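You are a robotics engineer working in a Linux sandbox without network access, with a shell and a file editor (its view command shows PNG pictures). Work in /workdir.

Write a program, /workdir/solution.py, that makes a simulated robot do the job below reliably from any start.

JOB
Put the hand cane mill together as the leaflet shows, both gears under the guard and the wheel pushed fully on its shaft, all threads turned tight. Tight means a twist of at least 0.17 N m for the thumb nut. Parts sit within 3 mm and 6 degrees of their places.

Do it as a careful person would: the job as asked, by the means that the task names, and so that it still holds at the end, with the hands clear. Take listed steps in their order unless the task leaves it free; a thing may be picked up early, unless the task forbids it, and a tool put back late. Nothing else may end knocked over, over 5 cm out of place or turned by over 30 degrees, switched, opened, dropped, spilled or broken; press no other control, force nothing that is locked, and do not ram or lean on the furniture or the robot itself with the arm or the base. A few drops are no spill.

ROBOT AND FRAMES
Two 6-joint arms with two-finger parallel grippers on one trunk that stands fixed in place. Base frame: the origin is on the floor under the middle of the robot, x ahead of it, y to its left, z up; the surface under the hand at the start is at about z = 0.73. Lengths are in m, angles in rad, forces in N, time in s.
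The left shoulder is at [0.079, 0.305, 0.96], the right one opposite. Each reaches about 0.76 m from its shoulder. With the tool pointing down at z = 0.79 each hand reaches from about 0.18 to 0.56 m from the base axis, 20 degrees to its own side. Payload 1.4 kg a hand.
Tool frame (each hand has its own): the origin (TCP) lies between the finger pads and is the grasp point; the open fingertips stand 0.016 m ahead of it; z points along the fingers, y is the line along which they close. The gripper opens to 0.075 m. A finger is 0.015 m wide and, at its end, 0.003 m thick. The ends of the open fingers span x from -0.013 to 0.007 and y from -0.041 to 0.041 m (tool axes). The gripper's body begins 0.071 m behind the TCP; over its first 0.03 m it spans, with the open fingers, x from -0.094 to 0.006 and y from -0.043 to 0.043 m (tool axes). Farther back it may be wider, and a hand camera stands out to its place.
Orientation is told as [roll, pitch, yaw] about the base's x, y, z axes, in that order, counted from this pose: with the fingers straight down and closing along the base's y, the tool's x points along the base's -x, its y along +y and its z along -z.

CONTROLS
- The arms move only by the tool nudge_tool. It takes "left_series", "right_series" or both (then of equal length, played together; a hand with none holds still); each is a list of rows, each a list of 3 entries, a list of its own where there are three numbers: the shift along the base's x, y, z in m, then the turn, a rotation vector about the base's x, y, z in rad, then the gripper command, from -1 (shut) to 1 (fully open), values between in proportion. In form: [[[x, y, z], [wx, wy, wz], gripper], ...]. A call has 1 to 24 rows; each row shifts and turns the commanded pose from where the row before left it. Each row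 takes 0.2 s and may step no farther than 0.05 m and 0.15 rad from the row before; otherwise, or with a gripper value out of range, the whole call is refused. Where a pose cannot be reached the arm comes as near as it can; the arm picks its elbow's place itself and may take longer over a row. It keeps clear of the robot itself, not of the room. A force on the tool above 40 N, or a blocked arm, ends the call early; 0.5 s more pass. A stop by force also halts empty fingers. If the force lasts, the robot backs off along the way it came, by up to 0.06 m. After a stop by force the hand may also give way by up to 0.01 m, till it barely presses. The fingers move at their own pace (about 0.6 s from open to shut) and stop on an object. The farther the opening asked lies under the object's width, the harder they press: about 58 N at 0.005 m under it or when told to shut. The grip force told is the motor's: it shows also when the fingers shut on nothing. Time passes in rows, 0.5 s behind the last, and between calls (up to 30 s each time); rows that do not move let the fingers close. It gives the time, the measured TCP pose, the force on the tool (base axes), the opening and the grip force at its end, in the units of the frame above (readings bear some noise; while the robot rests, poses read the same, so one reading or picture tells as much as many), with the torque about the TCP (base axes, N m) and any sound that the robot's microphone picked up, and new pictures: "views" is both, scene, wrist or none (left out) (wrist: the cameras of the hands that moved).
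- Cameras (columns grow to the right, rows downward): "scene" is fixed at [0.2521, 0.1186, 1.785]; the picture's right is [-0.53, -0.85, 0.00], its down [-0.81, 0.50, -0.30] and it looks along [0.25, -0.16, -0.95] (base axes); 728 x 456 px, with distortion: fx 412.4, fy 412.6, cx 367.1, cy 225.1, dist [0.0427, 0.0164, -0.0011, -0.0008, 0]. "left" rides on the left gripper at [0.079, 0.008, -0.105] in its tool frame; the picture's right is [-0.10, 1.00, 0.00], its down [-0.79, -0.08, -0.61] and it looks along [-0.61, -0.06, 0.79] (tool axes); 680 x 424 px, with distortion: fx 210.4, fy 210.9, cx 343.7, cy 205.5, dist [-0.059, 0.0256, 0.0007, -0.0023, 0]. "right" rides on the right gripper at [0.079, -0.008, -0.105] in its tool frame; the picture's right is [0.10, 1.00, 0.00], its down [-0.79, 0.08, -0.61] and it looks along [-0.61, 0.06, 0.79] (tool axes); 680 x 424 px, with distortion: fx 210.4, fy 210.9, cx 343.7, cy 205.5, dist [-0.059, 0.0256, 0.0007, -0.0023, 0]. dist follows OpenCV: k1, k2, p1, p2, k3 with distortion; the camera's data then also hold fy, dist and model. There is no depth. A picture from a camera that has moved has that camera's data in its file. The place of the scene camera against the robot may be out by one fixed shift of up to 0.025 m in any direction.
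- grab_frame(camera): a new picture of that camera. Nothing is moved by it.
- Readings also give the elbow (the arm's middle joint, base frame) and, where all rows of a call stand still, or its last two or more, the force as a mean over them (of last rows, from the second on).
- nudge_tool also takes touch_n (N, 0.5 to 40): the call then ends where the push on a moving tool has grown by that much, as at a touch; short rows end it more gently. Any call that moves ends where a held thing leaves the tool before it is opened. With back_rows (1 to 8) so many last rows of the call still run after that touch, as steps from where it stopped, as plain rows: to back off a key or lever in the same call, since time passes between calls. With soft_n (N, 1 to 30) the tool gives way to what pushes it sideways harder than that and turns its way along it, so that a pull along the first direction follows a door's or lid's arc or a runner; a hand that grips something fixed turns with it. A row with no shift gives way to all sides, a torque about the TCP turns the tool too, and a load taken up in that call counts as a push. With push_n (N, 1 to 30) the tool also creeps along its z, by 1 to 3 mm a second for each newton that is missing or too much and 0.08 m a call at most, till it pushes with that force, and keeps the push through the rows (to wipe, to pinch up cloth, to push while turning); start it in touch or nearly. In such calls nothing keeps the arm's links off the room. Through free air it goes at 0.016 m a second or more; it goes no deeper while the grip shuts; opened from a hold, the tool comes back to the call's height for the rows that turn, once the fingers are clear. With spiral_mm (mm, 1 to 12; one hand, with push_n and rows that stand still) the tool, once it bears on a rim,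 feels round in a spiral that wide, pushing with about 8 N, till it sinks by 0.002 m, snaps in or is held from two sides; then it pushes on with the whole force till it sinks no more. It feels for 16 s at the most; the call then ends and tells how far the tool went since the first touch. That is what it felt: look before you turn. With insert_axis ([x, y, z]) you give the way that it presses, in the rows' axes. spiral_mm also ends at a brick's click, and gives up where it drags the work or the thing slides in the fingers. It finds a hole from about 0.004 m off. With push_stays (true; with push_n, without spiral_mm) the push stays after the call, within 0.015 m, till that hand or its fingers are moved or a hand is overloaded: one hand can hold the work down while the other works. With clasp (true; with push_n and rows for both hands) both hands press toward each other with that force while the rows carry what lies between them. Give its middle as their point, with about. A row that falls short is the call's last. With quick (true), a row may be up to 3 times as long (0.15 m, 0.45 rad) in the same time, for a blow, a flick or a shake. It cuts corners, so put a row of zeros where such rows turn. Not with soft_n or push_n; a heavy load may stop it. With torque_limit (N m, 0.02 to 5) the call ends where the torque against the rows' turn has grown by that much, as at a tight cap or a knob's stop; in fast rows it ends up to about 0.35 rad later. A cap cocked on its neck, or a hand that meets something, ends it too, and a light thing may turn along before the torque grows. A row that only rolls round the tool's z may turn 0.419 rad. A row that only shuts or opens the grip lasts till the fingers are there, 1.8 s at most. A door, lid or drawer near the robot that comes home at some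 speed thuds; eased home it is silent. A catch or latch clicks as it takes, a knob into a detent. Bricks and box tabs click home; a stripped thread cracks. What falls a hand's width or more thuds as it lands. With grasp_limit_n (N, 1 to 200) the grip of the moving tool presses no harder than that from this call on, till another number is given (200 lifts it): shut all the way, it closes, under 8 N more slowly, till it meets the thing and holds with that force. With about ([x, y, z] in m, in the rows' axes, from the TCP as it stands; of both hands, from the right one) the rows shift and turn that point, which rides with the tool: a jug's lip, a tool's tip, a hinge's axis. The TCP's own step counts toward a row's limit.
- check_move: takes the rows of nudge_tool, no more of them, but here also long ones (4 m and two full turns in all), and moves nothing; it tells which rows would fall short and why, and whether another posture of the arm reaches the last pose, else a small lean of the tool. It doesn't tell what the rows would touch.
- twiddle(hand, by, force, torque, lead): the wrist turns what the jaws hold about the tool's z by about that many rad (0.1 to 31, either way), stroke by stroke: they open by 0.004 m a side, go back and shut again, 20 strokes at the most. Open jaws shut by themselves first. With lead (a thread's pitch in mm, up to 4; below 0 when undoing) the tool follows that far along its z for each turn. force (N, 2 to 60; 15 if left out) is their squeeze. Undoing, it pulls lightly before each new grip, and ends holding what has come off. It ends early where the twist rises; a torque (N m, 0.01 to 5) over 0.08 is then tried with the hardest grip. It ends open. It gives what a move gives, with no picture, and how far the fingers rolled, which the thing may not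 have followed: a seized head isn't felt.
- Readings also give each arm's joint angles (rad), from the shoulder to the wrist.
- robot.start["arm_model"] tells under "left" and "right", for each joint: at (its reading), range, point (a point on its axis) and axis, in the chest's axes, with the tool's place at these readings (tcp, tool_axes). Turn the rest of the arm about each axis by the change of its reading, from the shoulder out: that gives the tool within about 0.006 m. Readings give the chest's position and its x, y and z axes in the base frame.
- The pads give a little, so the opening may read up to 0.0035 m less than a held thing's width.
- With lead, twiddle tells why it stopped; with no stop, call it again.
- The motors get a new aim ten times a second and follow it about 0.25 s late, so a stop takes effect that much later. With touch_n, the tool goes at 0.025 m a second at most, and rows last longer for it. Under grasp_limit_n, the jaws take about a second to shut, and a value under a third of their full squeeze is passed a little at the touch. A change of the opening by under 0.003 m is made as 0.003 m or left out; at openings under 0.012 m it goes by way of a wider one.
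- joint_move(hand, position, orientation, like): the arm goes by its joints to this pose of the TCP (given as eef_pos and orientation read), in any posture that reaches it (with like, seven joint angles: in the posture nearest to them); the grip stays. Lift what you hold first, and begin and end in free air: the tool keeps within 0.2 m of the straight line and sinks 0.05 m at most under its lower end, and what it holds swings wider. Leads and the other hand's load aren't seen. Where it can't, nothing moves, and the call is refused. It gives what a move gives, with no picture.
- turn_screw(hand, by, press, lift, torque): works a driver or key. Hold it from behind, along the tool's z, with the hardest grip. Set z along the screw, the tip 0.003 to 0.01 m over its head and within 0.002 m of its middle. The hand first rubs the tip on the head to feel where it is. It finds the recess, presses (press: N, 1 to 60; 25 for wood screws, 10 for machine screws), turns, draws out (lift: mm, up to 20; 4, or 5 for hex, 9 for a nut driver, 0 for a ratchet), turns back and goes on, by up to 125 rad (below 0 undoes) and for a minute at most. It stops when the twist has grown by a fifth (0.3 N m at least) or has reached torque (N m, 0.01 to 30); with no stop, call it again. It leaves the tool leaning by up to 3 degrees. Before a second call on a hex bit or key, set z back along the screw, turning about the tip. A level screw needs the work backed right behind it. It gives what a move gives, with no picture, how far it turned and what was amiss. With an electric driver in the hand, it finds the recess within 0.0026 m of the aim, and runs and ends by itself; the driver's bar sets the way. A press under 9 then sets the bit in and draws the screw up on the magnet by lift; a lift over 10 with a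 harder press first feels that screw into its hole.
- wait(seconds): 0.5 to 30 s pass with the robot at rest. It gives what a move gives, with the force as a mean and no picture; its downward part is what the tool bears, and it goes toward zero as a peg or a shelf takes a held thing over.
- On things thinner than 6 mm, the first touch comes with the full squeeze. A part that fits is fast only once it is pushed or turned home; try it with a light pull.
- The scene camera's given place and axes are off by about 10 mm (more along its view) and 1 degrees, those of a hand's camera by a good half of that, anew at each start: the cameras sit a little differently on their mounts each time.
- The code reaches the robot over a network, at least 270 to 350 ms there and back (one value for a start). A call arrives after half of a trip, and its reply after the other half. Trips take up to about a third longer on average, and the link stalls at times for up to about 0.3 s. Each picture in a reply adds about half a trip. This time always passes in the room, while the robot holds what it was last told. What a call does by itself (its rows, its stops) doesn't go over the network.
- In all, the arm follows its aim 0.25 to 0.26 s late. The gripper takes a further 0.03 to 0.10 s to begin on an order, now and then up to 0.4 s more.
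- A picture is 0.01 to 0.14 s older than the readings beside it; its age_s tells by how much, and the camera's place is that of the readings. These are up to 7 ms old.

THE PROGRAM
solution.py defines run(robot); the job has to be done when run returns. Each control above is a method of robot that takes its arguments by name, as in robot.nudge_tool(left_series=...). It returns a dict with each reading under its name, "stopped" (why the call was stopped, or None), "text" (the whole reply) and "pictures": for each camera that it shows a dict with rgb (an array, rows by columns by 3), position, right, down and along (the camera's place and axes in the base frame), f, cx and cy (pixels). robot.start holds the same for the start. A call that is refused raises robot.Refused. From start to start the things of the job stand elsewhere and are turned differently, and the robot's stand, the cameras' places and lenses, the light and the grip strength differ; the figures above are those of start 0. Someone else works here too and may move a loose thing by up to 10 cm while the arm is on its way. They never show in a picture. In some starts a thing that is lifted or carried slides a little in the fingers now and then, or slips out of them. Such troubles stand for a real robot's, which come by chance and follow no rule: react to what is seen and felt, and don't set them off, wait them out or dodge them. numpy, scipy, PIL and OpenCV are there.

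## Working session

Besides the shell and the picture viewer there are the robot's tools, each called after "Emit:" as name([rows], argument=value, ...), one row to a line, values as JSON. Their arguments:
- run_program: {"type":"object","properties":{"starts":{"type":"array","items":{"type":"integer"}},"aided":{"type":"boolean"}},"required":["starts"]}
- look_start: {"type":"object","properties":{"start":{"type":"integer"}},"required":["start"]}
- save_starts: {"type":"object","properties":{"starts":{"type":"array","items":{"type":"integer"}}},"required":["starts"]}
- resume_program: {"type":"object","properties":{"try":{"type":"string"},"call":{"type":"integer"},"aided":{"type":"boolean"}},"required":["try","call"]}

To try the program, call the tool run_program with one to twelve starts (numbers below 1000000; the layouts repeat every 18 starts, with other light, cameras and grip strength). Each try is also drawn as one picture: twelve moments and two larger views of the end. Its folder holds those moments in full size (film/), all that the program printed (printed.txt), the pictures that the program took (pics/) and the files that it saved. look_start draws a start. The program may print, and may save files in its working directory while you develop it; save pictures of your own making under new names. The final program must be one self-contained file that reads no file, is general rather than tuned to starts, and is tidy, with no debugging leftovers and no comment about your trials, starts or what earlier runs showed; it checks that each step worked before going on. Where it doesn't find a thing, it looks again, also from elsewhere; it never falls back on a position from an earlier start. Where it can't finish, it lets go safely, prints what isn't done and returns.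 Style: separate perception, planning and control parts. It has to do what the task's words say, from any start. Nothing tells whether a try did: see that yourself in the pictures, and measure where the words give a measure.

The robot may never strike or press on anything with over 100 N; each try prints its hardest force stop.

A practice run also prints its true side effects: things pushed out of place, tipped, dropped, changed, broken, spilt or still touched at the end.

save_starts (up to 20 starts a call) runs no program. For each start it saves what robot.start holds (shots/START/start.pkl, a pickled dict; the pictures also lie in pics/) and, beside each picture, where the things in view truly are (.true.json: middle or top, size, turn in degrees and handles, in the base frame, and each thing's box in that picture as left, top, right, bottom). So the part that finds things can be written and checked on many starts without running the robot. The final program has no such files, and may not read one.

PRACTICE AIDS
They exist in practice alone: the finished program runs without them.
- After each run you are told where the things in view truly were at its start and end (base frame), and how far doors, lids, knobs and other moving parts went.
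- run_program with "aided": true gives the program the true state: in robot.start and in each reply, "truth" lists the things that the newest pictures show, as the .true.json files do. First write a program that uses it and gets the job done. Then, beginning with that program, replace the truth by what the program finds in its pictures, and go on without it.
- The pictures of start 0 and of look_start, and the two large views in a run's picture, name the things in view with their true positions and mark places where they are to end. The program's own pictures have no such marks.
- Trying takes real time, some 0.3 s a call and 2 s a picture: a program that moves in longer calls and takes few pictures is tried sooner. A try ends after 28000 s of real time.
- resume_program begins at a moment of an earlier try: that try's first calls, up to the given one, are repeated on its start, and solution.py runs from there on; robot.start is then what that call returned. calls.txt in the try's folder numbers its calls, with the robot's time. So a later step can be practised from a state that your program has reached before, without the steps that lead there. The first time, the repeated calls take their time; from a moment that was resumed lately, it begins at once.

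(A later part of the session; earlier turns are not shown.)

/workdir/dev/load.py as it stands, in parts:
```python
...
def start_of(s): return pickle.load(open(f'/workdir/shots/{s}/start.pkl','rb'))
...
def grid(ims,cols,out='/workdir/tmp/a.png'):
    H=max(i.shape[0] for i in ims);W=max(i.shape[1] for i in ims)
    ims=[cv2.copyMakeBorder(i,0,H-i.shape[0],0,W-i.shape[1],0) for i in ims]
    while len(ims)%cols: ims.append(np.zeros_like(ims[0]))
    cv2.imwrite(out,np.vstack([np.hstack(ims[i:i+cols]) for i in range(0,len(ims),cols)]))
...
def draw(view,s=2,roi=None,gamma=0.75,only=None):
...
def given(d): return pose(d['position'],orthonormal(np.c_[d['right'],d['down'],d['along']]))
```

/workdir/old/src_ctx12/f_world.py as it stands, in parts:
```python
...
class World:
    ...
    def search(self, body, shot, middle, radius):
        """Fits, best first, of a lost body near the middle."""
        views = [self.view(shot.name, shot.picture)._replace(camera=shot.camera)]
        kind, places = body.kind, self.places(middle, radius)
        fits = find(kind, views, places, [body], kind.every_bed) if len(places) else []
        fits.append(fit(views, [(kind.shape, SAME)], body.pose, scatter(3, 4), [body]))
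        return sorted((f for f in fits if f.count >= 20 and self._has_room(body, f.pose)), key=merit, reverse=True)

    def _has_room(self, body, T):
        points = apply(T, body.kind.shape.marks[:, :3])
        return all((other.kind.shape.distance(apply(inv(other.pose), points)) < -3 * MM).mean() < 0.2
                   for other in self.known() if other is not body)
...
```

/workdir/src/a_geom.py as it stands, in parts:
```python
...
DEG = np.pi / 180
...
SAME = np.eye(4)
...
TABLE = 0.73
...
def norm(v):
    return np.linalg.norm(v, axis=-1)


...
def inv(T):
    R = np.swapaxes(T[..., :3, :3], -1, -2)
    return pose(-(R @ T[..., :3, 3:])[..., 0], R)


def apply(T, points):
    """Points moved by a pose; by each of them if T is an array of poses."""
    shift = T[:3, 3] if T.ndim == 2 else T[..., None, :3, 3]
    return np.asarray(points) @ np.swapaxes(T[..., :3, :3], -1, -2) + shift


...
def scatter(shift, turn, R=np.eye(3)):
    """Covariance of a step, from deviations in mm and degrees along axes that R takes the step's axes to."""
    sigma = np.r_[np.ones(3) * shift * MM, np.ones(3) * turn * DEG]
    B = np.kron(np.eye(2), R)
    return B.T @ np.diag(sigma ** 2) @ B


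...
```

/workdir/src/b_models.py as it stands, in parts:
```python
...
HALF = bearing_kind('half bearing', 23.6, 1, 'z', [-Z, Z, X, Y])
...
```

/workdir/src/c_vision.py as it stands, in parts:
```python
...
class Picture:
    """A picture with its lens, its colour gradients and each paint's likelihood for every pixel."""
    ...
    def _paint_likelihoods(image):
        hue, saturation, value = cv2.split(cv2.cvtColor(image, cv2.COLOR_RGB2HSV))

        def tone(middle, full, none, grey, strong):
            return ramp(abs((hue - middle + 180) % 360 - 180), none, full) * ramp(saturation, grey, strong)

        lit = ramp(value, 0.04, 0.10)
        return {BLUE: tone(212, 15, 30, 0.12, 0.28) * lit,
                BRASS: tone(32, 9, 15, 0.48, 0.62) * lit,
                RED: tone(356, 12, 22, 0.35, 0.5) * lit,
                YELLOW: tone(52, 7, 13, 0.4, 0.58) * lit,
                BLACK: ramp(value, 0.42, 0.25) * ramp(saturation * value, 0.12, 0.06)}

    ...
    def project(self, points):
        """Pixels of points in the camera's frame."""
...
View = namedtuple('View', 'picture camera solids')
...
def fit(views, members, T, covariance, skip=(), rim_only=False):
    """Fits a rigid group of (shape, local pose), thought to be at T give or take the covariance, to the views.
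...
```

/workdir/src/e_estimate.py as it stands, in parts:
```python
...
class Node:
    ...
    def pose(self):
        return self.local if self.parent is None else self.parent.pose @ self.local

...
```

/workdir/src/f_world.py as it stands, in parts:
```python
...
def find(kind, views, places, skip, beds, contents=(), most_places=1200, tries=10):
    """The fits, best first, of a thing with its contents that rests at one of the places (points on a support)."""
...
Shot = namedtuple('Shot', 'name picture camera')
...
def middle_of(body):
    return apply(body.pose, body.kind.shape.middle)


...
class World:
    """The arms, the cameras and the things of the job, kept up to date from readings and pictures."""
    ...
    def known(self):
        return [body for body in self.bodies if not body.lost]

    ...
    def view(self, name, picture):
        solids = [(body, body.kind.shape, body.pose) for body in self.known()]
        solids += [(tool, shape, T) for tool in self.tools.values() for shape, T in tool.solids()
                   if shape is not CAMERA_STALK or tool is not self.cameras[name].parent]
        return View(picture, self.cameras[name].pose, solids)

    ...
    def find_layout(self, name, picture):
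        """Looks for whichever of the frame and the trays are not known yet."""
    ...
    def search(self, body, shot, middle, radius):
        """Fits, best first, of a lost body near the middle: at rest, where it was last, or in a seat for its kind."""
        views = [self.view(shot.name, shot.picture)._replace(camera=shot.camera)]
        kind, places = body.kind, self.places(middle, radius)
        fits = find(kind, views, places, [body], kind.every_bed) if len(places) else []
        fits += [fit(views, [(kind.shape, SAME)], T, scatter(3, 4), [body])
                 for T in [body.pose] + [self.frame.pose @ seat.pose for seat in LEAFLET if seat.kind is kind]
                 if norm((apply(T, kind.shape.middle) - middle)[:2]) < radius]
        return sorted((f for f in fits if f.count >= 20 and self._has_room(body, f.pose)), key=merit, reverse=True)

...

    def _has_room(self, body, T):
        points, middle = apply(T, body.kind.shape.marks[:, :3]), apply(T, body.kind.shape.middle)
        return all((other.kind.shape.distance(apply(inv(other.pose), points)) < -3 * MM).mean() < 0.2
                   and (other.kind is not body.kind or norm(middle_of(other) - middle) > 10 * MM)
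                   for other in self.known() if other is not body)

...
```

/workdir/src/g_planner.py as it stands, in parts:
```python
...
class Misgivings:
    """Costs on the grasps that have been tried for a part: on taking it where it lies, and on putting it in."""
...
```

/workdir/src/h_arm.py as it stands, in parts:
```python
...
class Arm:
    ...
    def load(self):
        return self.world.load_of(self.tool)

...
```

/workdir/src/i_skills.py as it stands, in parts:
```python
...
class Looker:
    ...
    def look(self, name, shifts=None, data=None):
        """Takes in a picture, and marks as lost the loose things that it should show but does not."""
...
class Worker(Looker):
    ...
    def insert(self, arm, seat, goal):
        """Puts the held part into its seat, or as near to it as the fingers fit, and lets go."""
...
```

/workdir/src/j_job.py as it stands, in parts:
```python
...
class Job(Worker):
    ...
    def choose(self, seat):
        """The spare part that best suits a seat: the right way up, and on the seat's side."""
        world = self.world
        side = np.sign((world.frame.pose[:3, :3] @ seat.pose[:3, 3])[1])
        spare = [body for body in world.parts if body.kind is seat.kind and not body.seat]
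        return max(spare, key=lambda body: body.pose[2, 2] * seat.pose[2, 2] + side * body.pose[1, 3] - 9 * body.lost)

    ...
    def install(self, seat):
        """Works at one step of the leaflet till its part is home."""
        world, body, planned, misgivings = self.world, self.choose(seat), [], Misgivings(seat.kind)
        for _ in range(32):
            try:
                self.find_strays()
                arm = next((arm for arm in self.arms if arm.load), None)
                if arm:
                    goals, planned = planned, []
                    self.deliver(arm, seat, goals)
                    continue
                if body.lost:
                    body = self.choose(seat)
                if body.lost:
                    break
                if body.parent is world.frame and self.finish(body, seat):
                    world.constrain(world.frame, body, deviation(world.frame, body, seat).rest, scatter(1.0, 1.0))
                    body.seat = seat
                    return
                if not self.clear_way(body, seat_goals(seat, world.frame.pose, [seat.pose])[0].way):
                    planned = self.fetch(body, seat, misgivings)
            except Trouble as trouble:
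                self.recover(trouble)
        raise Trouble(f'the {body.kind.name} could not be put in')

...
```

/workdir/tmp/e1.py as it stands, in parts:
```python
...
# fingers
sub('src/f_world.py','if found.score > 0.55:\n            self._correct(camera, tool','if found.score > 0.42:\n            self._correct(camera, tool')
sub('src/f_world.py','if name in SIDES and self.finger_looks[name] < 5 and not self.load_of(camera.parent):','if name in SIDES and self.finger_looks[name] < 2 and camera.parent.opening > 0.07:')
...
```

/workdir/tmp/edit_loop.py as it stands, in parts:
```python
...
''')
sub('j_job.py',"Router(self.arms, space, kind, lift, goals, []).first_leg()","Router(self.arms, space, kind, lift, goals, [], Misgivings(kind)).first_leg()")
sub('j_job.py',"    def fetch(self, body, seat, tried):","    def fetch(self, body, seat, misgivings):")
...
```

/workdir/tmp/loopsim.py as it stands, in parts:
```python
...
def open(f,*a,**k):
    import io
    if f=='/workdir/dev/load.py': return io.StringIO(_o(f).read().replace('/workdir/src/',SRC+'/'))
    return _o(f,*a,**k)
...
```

View /workdir/tmp/b.png

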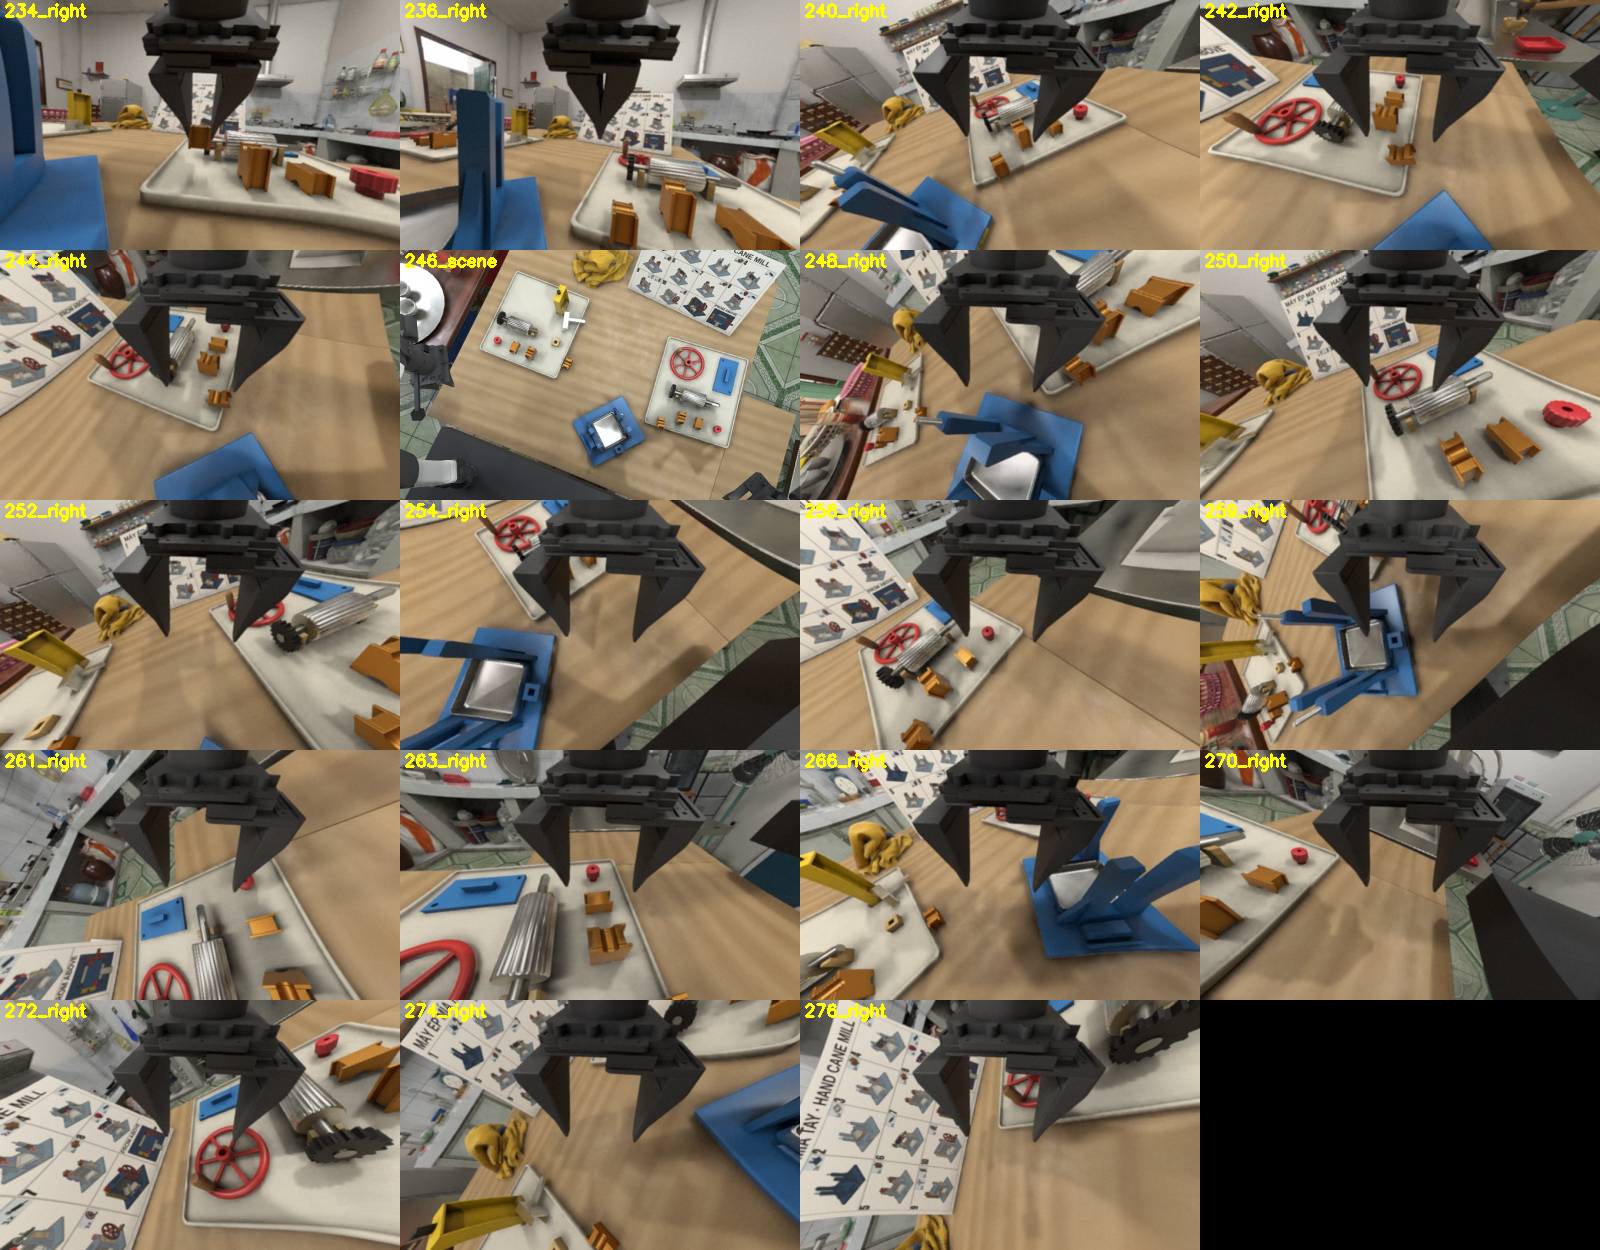

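```bash
cd /workdir; cat > tmp/lean.py <<'E'
exec(open('/workdir/dev/load.py').read())
def data_of(run,n):
    d=json.load(open(f'/workdir/runs/{run}/pics/{n}.json'));d['rgb']=cv2.imread(f'/workdir/runs/{run}/pics/{n}.png')[...,::-1].copy();return d
st=start_of(129);w=World(st)
p=Picture(st['pictures']['scene']);w.find_layout('scene',p);w.look('scene',p)
tray=w.trays[1]
halves=[b for b in w.parts if b.kind is HALF]
body=min(halves,key=lambda b:norm(middle_of(b)[:2]-(0.431,-0.209)));print(middle_of(body));body.lost=True;w.frame.lost=True
w.view=lambda name,picture:View(picture,np.eye(4),[(b,b.kind.shape,b.pose) for b in w.known()])
ims=[]
for n in sys.argv[1:]:
    d=data_of('043_start129',n);pic=Picture(d);cam=given(d)
    rest=[tray]+[b for b,_ in w.kit[tray] if not b.lost]
    members=[(b.kind.shape,inv(tray.pose)@b.pose) for b in rest]
    v=w.view('right',pic)._replace(camera=cam)
    T=tray.pose;best=None
    for k in range(6):
        f=fit([v],members,tray.pose,scatter(12,3),rest)
        if best is None or f.score>best.score: best=f
    best=fit([v],members,best.pose,scatter(2,.5),rest)
    cam=tray.pose@inv(best.pose)@cam
    shot=Shot('right',pic,cam);t=time.time()
    guess=np.r_[apply(tray.pose,(0,0,0))[:2]*0+middle_of(body)[:2],TABLE+.02]
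    fits=w.search(body,shot,guess,0.12)
    print(n,'tray',round(best.score,2),'t',round(time.time()-t,1))
    v=w.view('right',pic)._replace(camera=cam)
    for f in fits[:3]:
        g=fit([v],[(HALF.shape,SAME)],f.pose,scatter((3,3,7),(12,12,6),f.pose[:3,:3]),[body])
        print('   ',round(f.score,2),f.count,apply(f.pose,HALF.shape.middle)*1e3,'tilt',round(np.arccos(abs(f.pose[2,:3]).max())/DEG),'| wider',round(g.score,2),g.count,apply(g.pose,HALF.shape.middle)*1e3,round(np.arccos(abs(g.pose[2,:3]).max())/DEG),w._has_room(body,g.pose))
    if fits:
        u=pic.project(apply(inv(cam)@fits[0].pose,HALF.shape.middle));u=(np.array([679,423])-u).astype(int);x0,y0=np.clip(u-50,0,[580,324])
        ims.append(draw(v._replace(solids=v.solids+[(body,HALF.shape,fits[0].pose)]),4,(x0,y0,x0+100,y0+100),only=[body]))
grid(ims,4)
E
python tmp/lean.py 240_right 242_right 244_right 248_right 256_right
```

```text
[ 0.47 -0.19  0.75]
240_right tray 0.5 t 0.8
    0.6 64 [ 436.33 -203.3   741.86] tilt 6 | wider 0.52 65 [ 436.46 -202.84  740.51] 7 True
    0.56 76 [ 440.09 -202.    739.57] tilt 2 | wider 0.52 64 [ 437.96 -203.09  738.73] 9 True
    0.56 62 [ 440.71 -202.61  740.71] tilt 2 | wider 0.54 65 [ 436.29 -203.15  740.55] 8 True
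242_right tray 0.55 t 0.5
    0.51 88 [ 434.69 -204.19  751.24] tilt 16 | wider 0.67 104 [ 434.18 -203.    754.35] 17 True
    0.41 72 [ 433.75 -205.88  748.64] tilt 4 | wider 0.45 75 [ 433.94 -205.81  748.53] 5 True
    0.37 90 [ 432.27 -204.19  753.13] tilt 4 | wider 0.67 92 [ 434.23 -203.01  754.43] 17 True
244_right tray 0.49 t 0.4
    0.53 81 [ 436.09 -204.63  746.62] tilt 11 | wider 0.66 88 [ 434.16 -202.95  753.99] 17 True
    0.5 66 [ 435.63 -204.58  748.91] tilt 13 | wider 0.63 81 [ 433.98 -202.76  754.74] 17 True
    0.39 75 [ 431.87 -203.94  750.9 ] tilt 8 | wider 0.4 83 [ 432.54 -207.32  741.53] 8 True
248_right tray 0.38 t 0.4
    0.4 90 [ 435.39 -204.4   740.51] tilt 7 | wider 0.42 92 [ 434.14 -201.67  742.83] 10 True
    0.36 102 [ 432.   -204.54  751.61] tilt 5 | wider 0.4 94 [ 434.07 -205.91  745.56] 8 True
    0.35 116 [ 433.39 -205.08  747.71] tilt 6 | wider 0.37 108 [ 434.54 -205.14  743.54] 8 True
256_right tray 0.58 t 0.7
    0.42 89 [ 436.7  -199.69  748.21] tilt 11 | wider 0.7 99 [ 434.64 -202.    752.51] 18 True
    0.35 90 [ 439.75 -203.63  745.33] tilt 1 | wider 0.38 90 [ 440.89 -200.33  742.33] 6 True
    0.33 108 [ 443.48 -198.48  738.74] tilt 14 | wider 0.35 84 [ 446.18 -198.72  739.07] 22 True
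```

View /workdir/tmp/a.png

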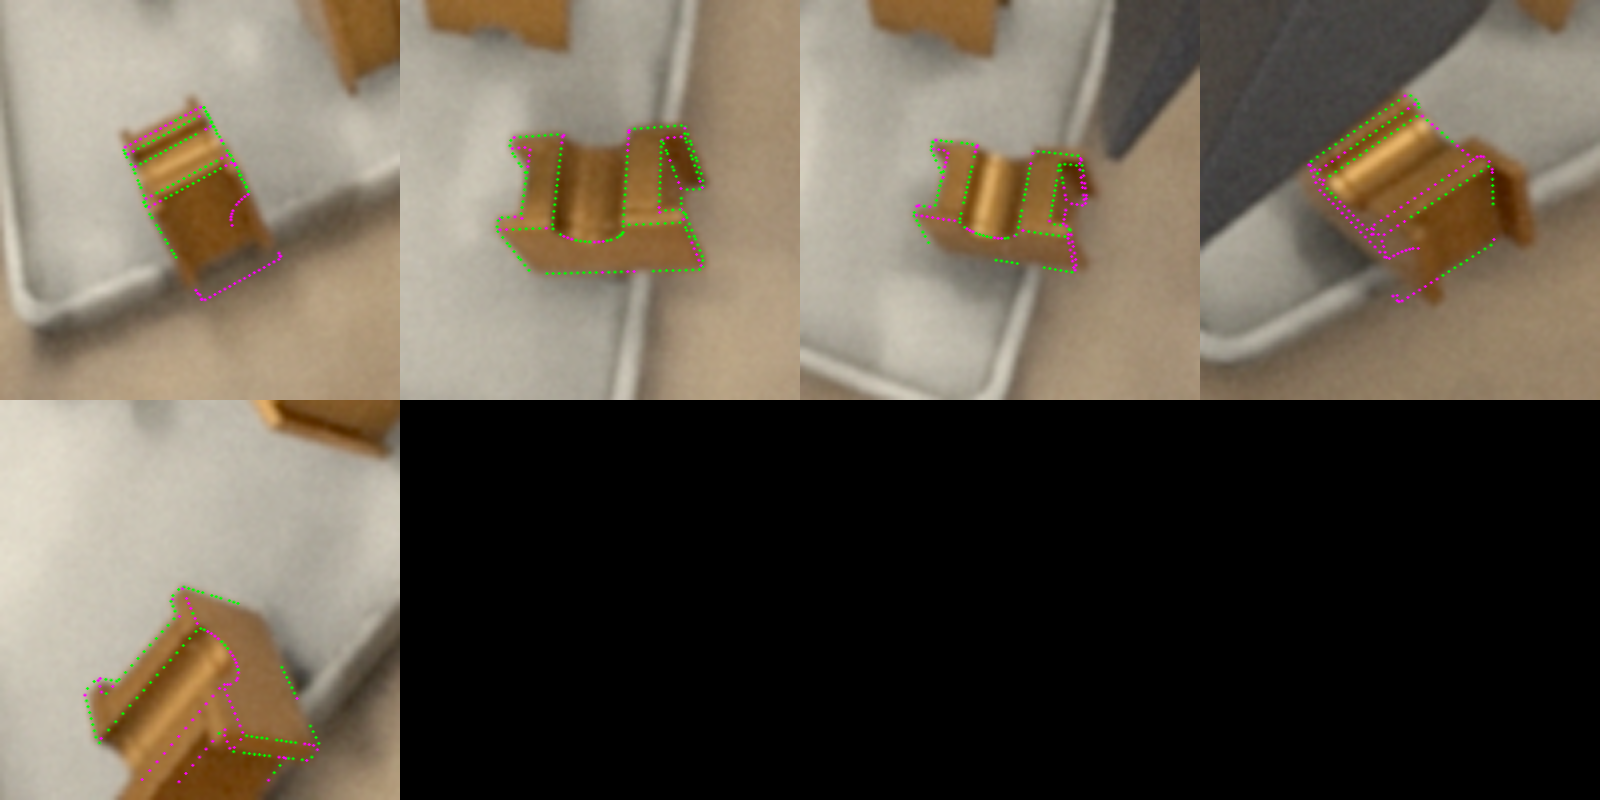

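```bash
cd /workdir; cat > tmp/e44.py <<'E'
import sys;sys.path.insert(0,'/workdir/dev');from ed import *
sub('f_world.py','''        """Fits, best first, of a lost body near the middle: at rest, where it was last, or in a seat for its kind."""
        views = [self.view(shot.name, shot.picture)._replace(camera=shot.camera)]
        kind, places = body.kind, self.places(middle, radius)
        fits = find(kind, views, places, [body], kind.every_bed) if len(places) else []
''','''        """Fits, best first, of a lost body near the middle.

        It may lie flat, lean on a rim, be where it was last, or sit in a seat for its kind.
        """
        views = [self.view(shot.name, shot.picture)._replace(camera=shot.camera)]
        kind, places = body.kind, self.places(middle, radius)
        fits = find(kind, views, places, [body], kind.every_bed) if len(places) else []
        fits += [fit(views, [(kind.shape, SAME)], f.pose, scatter((3, 3, 7), (12, 12, 6), f.pose[:3, :3]), [body])
                 for f in fits[:5] if self._is_over_step(kind.shape, f.pose)]
''')
sub('f_world.py','''    def _has_room(self, body, T):''','''    def _is_over_step(self, shape, T):
        return len(set(self.places(apply(T, shape.middle), shape.radius)[:, 2])) > 1

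    def _has_room(self, body, T):''')
sub('c_vision.py','YELLOW: tone(52, 7, 13, 0.4, 0.58)','YELLOW: tone(50, 10, 16, 0.45, 0.6)')
sub('j_job.py','''        world, body, planned, misgivings = self.world, self.choose(seat), [], Misgivings(seat.kind)
''','''        world, body, planned, misgivings = self.world, self.choose(seat), [], Misgivings(seat.kind)
        del self.vain_searches[body]
''')
E
python tmp/e44.py; python tmp/lean.py 240_right 242_right 244_right 248_right 256_right | cut -c1-70; cat tmp/loopsim.py; grep -n "def lifting_way" -A22 src/g_planner.py; grep -n "def slanted_leg" -A28 src/g_planner.py; grep -n "^class Router" -A95 src/g_planner.py
```

```text
[ 0.47 -0.19  0.75]
240_right tray 0.5 t 1.1
    0.6 65 [ 438.28 -201.35  741.13] tilt 6 | wider 0.51 65 [ 438.26 -
    0.54 68 [ 438.7  -200.99  748.91] tilt 5 | wider 0.54 61 [ 439.12 
    0.51 81 [ 436.01 -201.24  743.5 ] tilt 7 | wider 0.5 73 [ 437.33 -
242_right tray 0.54 t 0.8
    0.67 105 [ 435.94 -201.12  754.6 ] tilt 17 | wider 0.68 104 [ 435.
    0.67 96 [ 435.88 -201.19  754.52] tilt 18 | wider 0.68 103 [ 435.9
    0.51 92 [ 436.55 -202.23  751.42] tilt 15 | wider 0.71 99 [ 435.96
244_right tray 0.5 t 0.7
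    0.67 83 [ 435.82 -201.2   753.89] tilt 18 | wider 0.65 93 [ 435.89
    0.64 91 [ 435.94 -201.4   753.3 ] tilt 17 | wider 0.65 93 [ 435.97
    0.55 74 [ 437.13 -202.4   749.08] tilt 13 | wider 0.61 94 [ 435.93
248_right tray 0.38 t 0.8
    0.4 91 [ 435.68 -199.94  743.21] tilt 10 | wider 0.36 105 [ 436.04
    0.41 87 [ 438.14 -202.86  740.15] tilt 3 | wider 0.39 92 [ 435.82 
    0.38 97 [ 436.37 -203.14  747.37] tilt 8 | wider 0.42 95 [ 436.31 
256_right tray 0.58 t 0.6
    0.69 108 [ 435.93 -200.73  753.38] tilt 19 | wider 0.69 111 [ 435.
    0.45 88 [ 437.89 -198.32  749.04] tilt 13 | wider 0.72 103 [ 436.2
    0.38 103 [ 442.22 -198.73  742.51] tilt 22 | wider 0.4 102 [ 442.9
"""Plays routes offline: the first FAILS direct picks fail. argv: srcdir layouts steps fails"""
import sys;SRC,LAY,STEPS,FAILS=sys.argv[1],eval(sys.argv[2]),eval(sys.argv[3]),int(sys.argv[4]);sys.argv=['x','0','0']
_o=open
def open(f,*a,**k):
    import io
    if f=='/workdir/dev/load.py': return io.StringIO(_o(f).read().replace('/workdir/src/',SRC+'/'))
    return _o(f,*a,**k)
exec(open('/workdir/tmp/mc.py').read().split("if __name__")[0])
for s in LAY:
  for k in STEPS:
    w,W,b=setup(s,k);seat=LEAFLET[k];w.read_shaft=lambda:0;fails=[FAILS];out=[];t=time.process_time()
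    m=Misgivings(seat.kind) if 'Misgivings' in globals() else []
    def pick(b,leg,lift):
        direct=leg.goal is not None and leg.goal.rest is not None
        fin=[l[1] for l in LOG if l[1]<99];LOG.clear()
        out.append('%s%.0f%s(%.1f)'%(leg.arm.side[0],leg.width*1e3,'S' if direct else '~' if leg.slanted else '',min(fin,default=0)))
        if direct and fails[0]: fails[0]-=1;out[-1]+='!';raise Trouble('x')
    w.pick=pick
    for it in range(FAILS+7):
        try: g=w.fetch(b,seat,m)
        except Trouble as e:
            if str(e)=='x': continue
            out.append('NONE');break
        if not g or g[0].rest is not None or g[0].topples: break
        b.reset(None,g[0].way[-1],scatter(1,1))
    else: out.append('STUCK')
    print(s,k,seat.kind.name[:5],' '.join(out),'t%.0f'%(time.process_time()-t),flush=True)
203:def lifting_way(space, shape, T, leads):
204-    """The way, ending at T, along which a thing best comes free: straight up, or through the shifts in leads."""
205-    def merit_of(way):
206-        gaps = space.gap(apply(way, shape.skin(6)))
207-        return min(gaps[0], 8 * MM) + 3 * min(gaps[:-1].min() + 2 * MM, 0) - 1e-5 * len(way)
208-
209-    ways = [line(T, height * Z) for height in (0.04, 0.07, 0.1, 0.13)]
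210-    return max(ways + [polyline(T, leads)] if len(leads) else ways, key=merit_of)
211-
212-
213-def viewpoints(arms, space, point, standoff, used=()):
214-    """Yields arms with free tool poses, best first, whose cameras have a clear and new view of the point."""
215-    R, far = np.tile(ATTITUDES, (4, 1, 1)), np.repeat([1, 1.4, 1.9, 2.6], len(ATTITUDES))
216-    tools = pose(point - R[:, :, 2] * (standoff * far)[:, None], R)
217-    eyes = apply(tools, [EYE])[:, 0]
218-    rays = unit(point - eyes)
219-    worth = 1.5 * np.log(far) + ramp(-rays[:, 2], 0.8, 0.4) + sum(2 * ramp(rays @ ray, 0.75, 1) for ray in used)
220-    postures = [arm.chain.solve(tools) for arm in arms]
221-    costs = np.array([worth + arm.chain.strain(q) + 0.15 * np.nan_to_num(norm(q - arm.tool.q))
222-                      for arm, q in zip(arms, postures)])
223-    order = np.argsort(costs, axis=None)[:np.isfinite(costs).sum()]
224-    for batch in np.array_split(order, len(order) // 100 + 1):
225-        batch = batch[space.hand_gap(tools[batch % len(tools)], FULL_OPENING, False) > 20 * MM]
519:def slanted_leg(arms, space, kind, lift):
520-    """A way to take a thing that no square grasp reaches: closed on at a slant, it swivels or wedges in the fingers."""
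521-    grasps, thing, skin = Grasps.of(kind), space_around(kind.shape), kind.shape.skin(3)
522-    picks = RANDOM.integers(len(grasps.poses), size=40000)
523-    slants = RANDOM.uniform(-0.85, 0.85, (len(picks), 3)) * (1, 0.06, 1)
524-    poses = grasps.poses[picks] @ pose(PAD, Rotation.from_rotvec(slants).as_matrix()) @ pose(-PAD)
525-    legs = []
526-    for arm, room in zip(arms, beside_parked(space, arms)):
527-        costs = posture_costs(arm.chain, lift, poses) + 4 * norm(slants) ** 2 + grasps.costs[picks] / 2
528-        left = np.argsort(costs)[:min(np.isfinite(costs).sum(), 5000)]
529-        left = left[room.hand_gap(lift[-1] @ poses[left], ajar(grasps.widths[picks[left]]), False) > 2.5 * MM][:400]
530-        points = apply(inv(poses[left]), skin)
531-        between = (abs(points[..., 0]) < 11 * MM) & (abs(points[..., 2] - 3 * MM) < 13 * MM)
532-        widths = 2 * abs(points[..., 1] * between).max(1, initial=0)
533-        gaps = np.minimum(thing.hand_gap(poses[left], ajar(widths)) + MM,
534-                          way_gaps(arm.chain, room, kind, lift, poses[left], widths) - MM)
535-        legs += [(cost, Leg(arm, poses[k], width, None, True))
536-                 for cost, k, width in zip(costs[left] + clearance_cost(gaps), left, widths)
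537-                 if cost < np.inf and width < 0.066]
538-    return min(legs, key=lambda leg: leg[0])[1] if legs else None
539-
540-
541-def work_site(floor, arms, frame):
542-    """A place near the robot's middle where the hands reach all seats of the frame, the farther thumb nut too."""
543-    sites = np.array([flat_pose(SITE_X, y, TABLE, SITE_YAW) for y in np.arange(-0.045, 0.2, 0.005)])
544-    studs = apply(sites, [seat.pose[:3, 3] for seat in LEAFLET if seat.kind is NUT])
545-    reach = np.min([norm((studs - arm.chain.mount[:3, 3])[..., :2]) for arm in arms], axis=0).max(1)
546-    room, y = np.minimum(floor.room(apply(sites, FRAME.shape.skin(10))).min(1), 0.012), sites[:, 1, 3]
547-    return sites[np.argmax(room - 0.3 * np.maximum(reach - 0.41, 0) - 0.04 * abs(y) - 0.01 * abs(y - frame[1, 3]))]
454:class Router:
455-    """Finds how to bring a thing from where it lies to a goal, by way of regrasps on the table if need be."""
456-    LEG_COST = 3.0
457-
458-    def __init__(self, arms, space, kind, lift, goals, spots, misgivings):
459-        self.arms, self.space, self.kind, self.spots = arms, space, kind, spots
460-        self.first = Stops(arms, space, kind, [Goal(lift)], misgivings.taking)
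461-        self.last = Stops(arms, space, kind, goals, misgivings.seating)
462-        self.between = None
463-
464-    def first_leg(self):
465-        """The first leg of the cheapest route, or None."""
466-        cost, hops = self._search(self._direct)
467-        if cost > 2 * self.LEG_COST and np.isfinite(self.first.best).any() and self.kind.beds and self.spots:
468-            self.between = Stops(self.arms, self.space, self.kind, table_goals(self.kind, self.spots))
469-            cost, hops = min((cost, hops), self._search(self._by_stopovers), key=lambda route: route[0])
470-        if not hops:
471-            return None
472-        a, family, _, (stops, j) = hops[0]
473-        grasps, goal = stops.grasps, stops.goals[j]
474-        taken, left = self.first.member(a, 0, family), stops.member(a, j, family)
475-        twin = grasps.poses[left] @ inv(grasps.poses[taken])
476-        goal = goal._replace(way=goal.way @ twin, rest=None if goal.rest is None else goal.rest @ twin)
477-        return Leg(self.arms[a], grasps.poses[taken], grasps.widths[taken], goal)
478-
479-    def _direct(self):
480-        total = self.first.best + self.last.best
481-        a, j, family = np.unravel_index(total.argmin(), total.shape)
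482-        return total[a, j, family], [(a, family, (self.first, 0), (self.last, j))]
483-
484-    def _by_stopovers(self):
485-        table, finish = self.between.best, self.last.best.min(1)
486-        holding, trail, best = self.first.best[:, 0], [], (np.inf, [])
487-        for depth in (1, 2, 3):
488-            arrive = (holding[:, None] + table).transpose(1, 0, 2).reshape(table.shape[1], -1)
489-            regrasp = (arrive.min(1) + self.LEG_COST)[None, :, None] + table
490-            holding = regrasp.min(1)
491-            trail.append((arrive.argmin(1), regrasp.argmin(1)))
492-            total = holding + finish
493-            if total.min() < best[0]:
494-                a, family = np.unravel_index(total.argmin(), total.shape)
495-                target, hops = (self.last, self.last.best[a, :, family].argmin()), []
496-                for came_with, taken_from in trail[::-1]:
497-                    origin = (self.between, taken_from[a, family])
498-                    hops.append((a, family, origin, target))
499-                    target, (a, family) = origin, np.unravel_index(came_with[origin[1]], total.shape)
500-                best = total.min(), [(a, family, (self.first, 0), target)] + hops[::-1]
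501-            if best[0] < (depth + 2) * self.LEG_COST:
502-                break
503-        return best
504-
505-    @staticmethod
506-    def _search(cheapest):
507-        """Checks the cheapest route for collisions, batch by batch, until it has passed all checks."""
508-        for _ in range(500):
509-            cost, hops = cheapest()
510-            if not np.isfinite(cost):
511-                break
512-            visits = [(a, family, here, there) for a, family, *ends in hops for here, there in (ends, ends[::-1])]
513-            visits.sort(key=lambda visit: len(visit[2][0].goals))
514-            if all(stops.confirm(a, j, family, other.best[a, k]) for a, family, (stops, j), (other, k) in visits):
515-                return cost, hops
516-        return np.inf, []
517-
518-
519-def slanted_leg(arms, space, kind, lift):
520-    """A way to take a thing that no square grasp reaches: closed on at a slant, it swivels or wedges in the fingers."""
521-    grasps, thing, skin = Grasps.of(kind), space_around(kind.shape), kind.shape.skin(3)
522-    picks = RANDOM.integers(len(grasps.poses), size=40000)
523-    slants = RANDOM.uniform(-0.85, 0.85, (len(picks), 3)) * (1, 0.06, 1)
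524-    poses = grasps.poses[picks] @ pose(PAD, Rotation.from_rotvec(slants).as_matrix()) @ pose(-PAD)
525-    legs = []
526-    for arm, room in zip(arms, beside_parked(space, arms)):
527-        costs = posture_costs(arm.chain, lift, poses) + 4 * norm(slants) ** 2 + grasps.costs[picks] / 2
528-        left = np.argsort(costs)[:min(np.isfinite(costs).sum(), 5000)]
529-        left = left[room.hand_gap(lift[-1] @ poses[left], ajar(grasps.widths[picks[left]]), False) > 2.5 * MM][:400]
530-        points = apply(inv(poses[left]), skin)
531-        between = (abs(points[..., 0]) < 11 * MM) & (abs(points[..., 2] - 3 * MM) < 13 * MM)
532-        widths = 2 * abs(points[..., 1] * between).max(1, initial=0)
533-        gaps = np.minimum(thing.hand_gap(poses[left], ajar(widths)) + MM,
534-                          way_gaps(arm.chain, room, kind, lift, poses[left], widths) - MM)
535-        legs += [(cost, Leg(arm, poses[k], width, None, True))
536-                 for cost, k, width in zip(costs[left] + clearance_cost(gaps), left, widths)
537-                 if cost < np.inf and width < 0.066]
538-    return min(legs, key=lambda leg: leg[0])[1] if legs else None
539-
540-
541-def work_site(floor, arms, frame):
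542-    """A place near the robot's middle where the hands reach all seats of the frame, the farther thumb nut too."""
543-    sites = np.array([flat_pose(SITE_X, y, TABLE, SITE_YAW) for y in np.arange(-0.045, 0.2, 0.005)])
544-    studs = apply(sites, [seat.pose[:3, 3] for seat in LEAFLET if seat.kind is NUT])
545-    reach = np.min([norm((studs - arm.chain.mount[:3, 3])[..., :2]) for arm in arms], axis=0).max(1)
546-    room, y = np.minimum(floor.room(apply(sites, FRAME.shape.skin(10))).min(1), 0.012), sites[:, 1, 3]
547-    return sites[np.argmax(room - 0.3 * np.maximum(reach - 0.41, 0) - 0.04 * abs(y) - 0.01 * abs(y - frame[1, 3]))]
548-
549-
```

```bash
cd /workdir; cat > tmp/hues.py <<'E'
import cv2,numpy as np,glob,os
from multiprocessing import Pool
def one(a):
    run,cam=a
    fs=sorted(glob.glob(f'{run}/pics/*_{cam}.png'),key=lambda f:int(os.path.basename(f).split('_')[0]))
    fs=fs[::max(len(fs)//40,1)]
    H=np.zeros(360);G=[];S=[]
    for f in fs:
        im=cv2.imread(f).astype(np.float32)/255;im=cv2.blur(im,(3,3))
        h,s,v=cv2.split(cv2.cvtColor(im,cv2.COLOR_BGR2HSV))
        m=(s>0.62)&(v>0.3);H+=np.bincount(h[m].astype(int)%360,minlength=360)
        G.append(im[-50:-5,300:380].reshape(-1,3).mean(0))
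        w=(h>20)&(h<45)&(v>.45)&(s>.28)&(s<.62);S.append((np.median(h[w]),np.median(s[w])) if w.sum()>5000 else (np.nan,np.nan))
    g=np.median(np.array(G)/np.array(G)[:,1:2],0)
    H=np.convolve(np.r_[H[-30:],H,H[:30]],np.ones(3)/3,'same')[:130]
    pk=[i-30 for i in range(3,125) if H[i]==H[i-3:i+4].max() and H[i]>H.max()*.04]
    return (g[2]/g[0],run[-3:],cam,np.round(g[[2,0]],2),pk,np.round(np.nanmedian(S,0),2))
runs=sorted(glob.glob('runs/04[23]_start*')+glob.glob('runs/037_start*'))
with Pool(8) as p: R=sorted(p.map(one,[(r,c) for r in runs for c in('left','right')]),key=lambda r:r[0])
for r in R[:8]+R[24:28]+R[-10:]: print(round(float(r[0]),2),*r[1:])
E
python tmp/hues.py 2>/dev/null; sed -n 1,40p tmp/mc.py; nproc
```

```text
0.88 138 left [0.88 1.01] [-3, 2, 35, 50] [43.95  0.31]
0.91 120 left [0.94 1.04] [1, 33, 44, 48] [37.1  0.3]
0.92 124 left [0.94 1.03] [-10, 1, 17, 32, 43, 48] [37.58  0.31]
0.98 134 right [0.99 1.01] [1, 17, 30, 42] [34.58  0.33]
0.99 114 right [0.97 0.98] [2, 18, 32, 42] [37.1   0.32]
1.0 129 left [0.99 0.99] [2, 31, 45] [35.55  0.36]
1.0 124 right [0.98 0.98] [2, 18, 31, 43, 47] [37.29  0.32]
1.0 111 left [0.99 0.99] [-2, 31, 44] [35.32  0.36]
1.09 113 left [1.01 0.93] [0, 19, 31, 41] [35.9  0.4]
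1.09 100 left [1.01 0.93] [-7, 4, 31, 41] [36.02  0.4 ]
1.1 132 left [1.02 0.93] [3, 22, 31, 45] [36.57  0.38]
1.12 141 left [1.04 0.93] [0, 4, 21, 30, 43, 53] [33.35  0.4 ]
1.21 122 right [1.04 0.86] [5, 30, 40] [36.93  0.41]
1.21 111 right [1.1  0.91] [3, 17, 29, 37] [32.48  0.41]
1.22 108 right [1.11 0.91] [4, 25, 39] [30.82  0.44]
1.23 104 right [1.11 0.9 ] [4, 28, 37] [32.27  0.41]
1.25 100 right [1.06 0.85] [4, 19, 31, 41] [36.91  0.39]
1.25 127 right [1.13 0.91] [2, 16, 28, 38, 43] [30.98  0.39]
1.27 112 right [1.1  0.87] [4, 18, 29, 39, 43] [33.78  0.42]
1.27 118 left [1.15 0.9 ] [-6, 4, 27, 36] [28.96  0.44]
1.27 113 right [1.09 0.85] [5, 17, 30, 39] [34.34  0.43]
1.33 122 left [1.11 0.84] [5, 17, 29, 41] [33.22  0.48]
exec(open('/workdir/dev/rev.py').read())
rng=np.random.default_rng(int(sys.argv[1]));T0=time.time();LIM=float(sys.argv[2]);steps=eval(sys.argv[3]) if len(sys.argv)>3 else range(15)
starts=sorted(int(os.path.basename(d)) for d in glob.glob('/workdir/shots/*') if int(os.path.basename(d))<18)
LOG=[];_s=Router._search
def _n(c):
    r=_s(c);LOG.append((''.join('LR'[k[0]] for k in r[1]),r[0]));return r
Router._search=staticmethod(_n)
def setup(s,k):
    w=Job(Fake(start_of(s)));W=w.world;L,F=layout(s)
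    for b,(kk,T) in zip([W.trays[0]]+W.parts[:8]+[W.trays[1]]+W.parts[8:],L): b.reset(None,T,scatter(1,1));b.lost=False
    W.frame.lost=False;W.frame.reset(None,work_site(Ground(free_space(W,skip=[W.frame]),W.trays),w.arms,F),scatter(1,1))
    for seat in LEAFLET[:k]:
        b=w.choose(seat);b.reset(W.frame,seat.pose,scatter(1,1));b.seat=seat
    return w,W,w.choose(LEAFLET[k])
def route(w,b,seat):
    W=w.world;sp=free_space(W,skip=[b]);lift=lifting_way(sp,b.kind.shape,b.pose,np.zeros((0,3)))
    got=[];w.pick=lambda b,leg,lift:got.append(leg);w.read_shaft=lambda:0;LOG.clear()
    try: w.fetch(b,seat,[])
    except Trouble: return 'NONE'
    if got[0].slanted: return 'slant'
    fin=[l for l in LOG if l[1]<99]
    return ('right' if got[0].goal.topples else 'ok')+':%s%.0f'%min(fin,key=lambda x:x[1])
if __name__=='__main__':
  while time.time()-T0<LIM:
    s=int(rng.choice(starts));k=int(rng.choice(steps));w,W,b=setup(s,k);sp=free_space(W,skip=[b]);m=middle_of(b);kind=b.kind
    for _ in range(300):
        a=rng.uniform(0,6.28);d=rng.uniform(.03,.1);p=m[:2]+d*np.array([np.cos(a),np.sin(a)])
        same=rng.random()<float(os.environ.get("SAME",1));bi=int(rng.integers(len(kind.every_bed)))
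        R=b.pose[:3,:3] if same and kind not in (SHORT,LONG) else kind.every_bed[bi][:3,:3]
        R=turns(Z,rng.uniform(-.7,.7)+(heading(b.pose) if kind in (SHORT,LONG) else 0))@R
        for z in (TABLE,TABLE+.006):
            T=pose(np.r_[p-(R@kind.shape.middle)[:2],z-(kind.shape.vertices@R.T)[:,2].min()+.0003],R)
            g=sp.gap(apply(T,kind.shape.skin(3))[None])[0]
            if g>-.0004: break
        ontray=any((abs(apply(inv(t.pose),np.r_[p,0.73])[:2])<t.kind.shape.high[:2]).all() for t in W.trays)
        if g>-.0004 and ontray==(z>TABLE): break
    else: continue
    b.reset(None,T,scatter(1,1));t=time.process_time();r=route(w,b,LEAFLET[k])
    print(r,s,k,kind.name,'same' if same else bi,(p*1e3).round(),'tray' if ontray else 'table','t%.0f'%(time.process_time()-t),flush=True)
    if r=='NONE': pickle.dump((s,k,T),open(f'/workdir/tmp/none_{sys.argv[1]}_{int(time.time()-T0)}.pkl','wb'))
2
```

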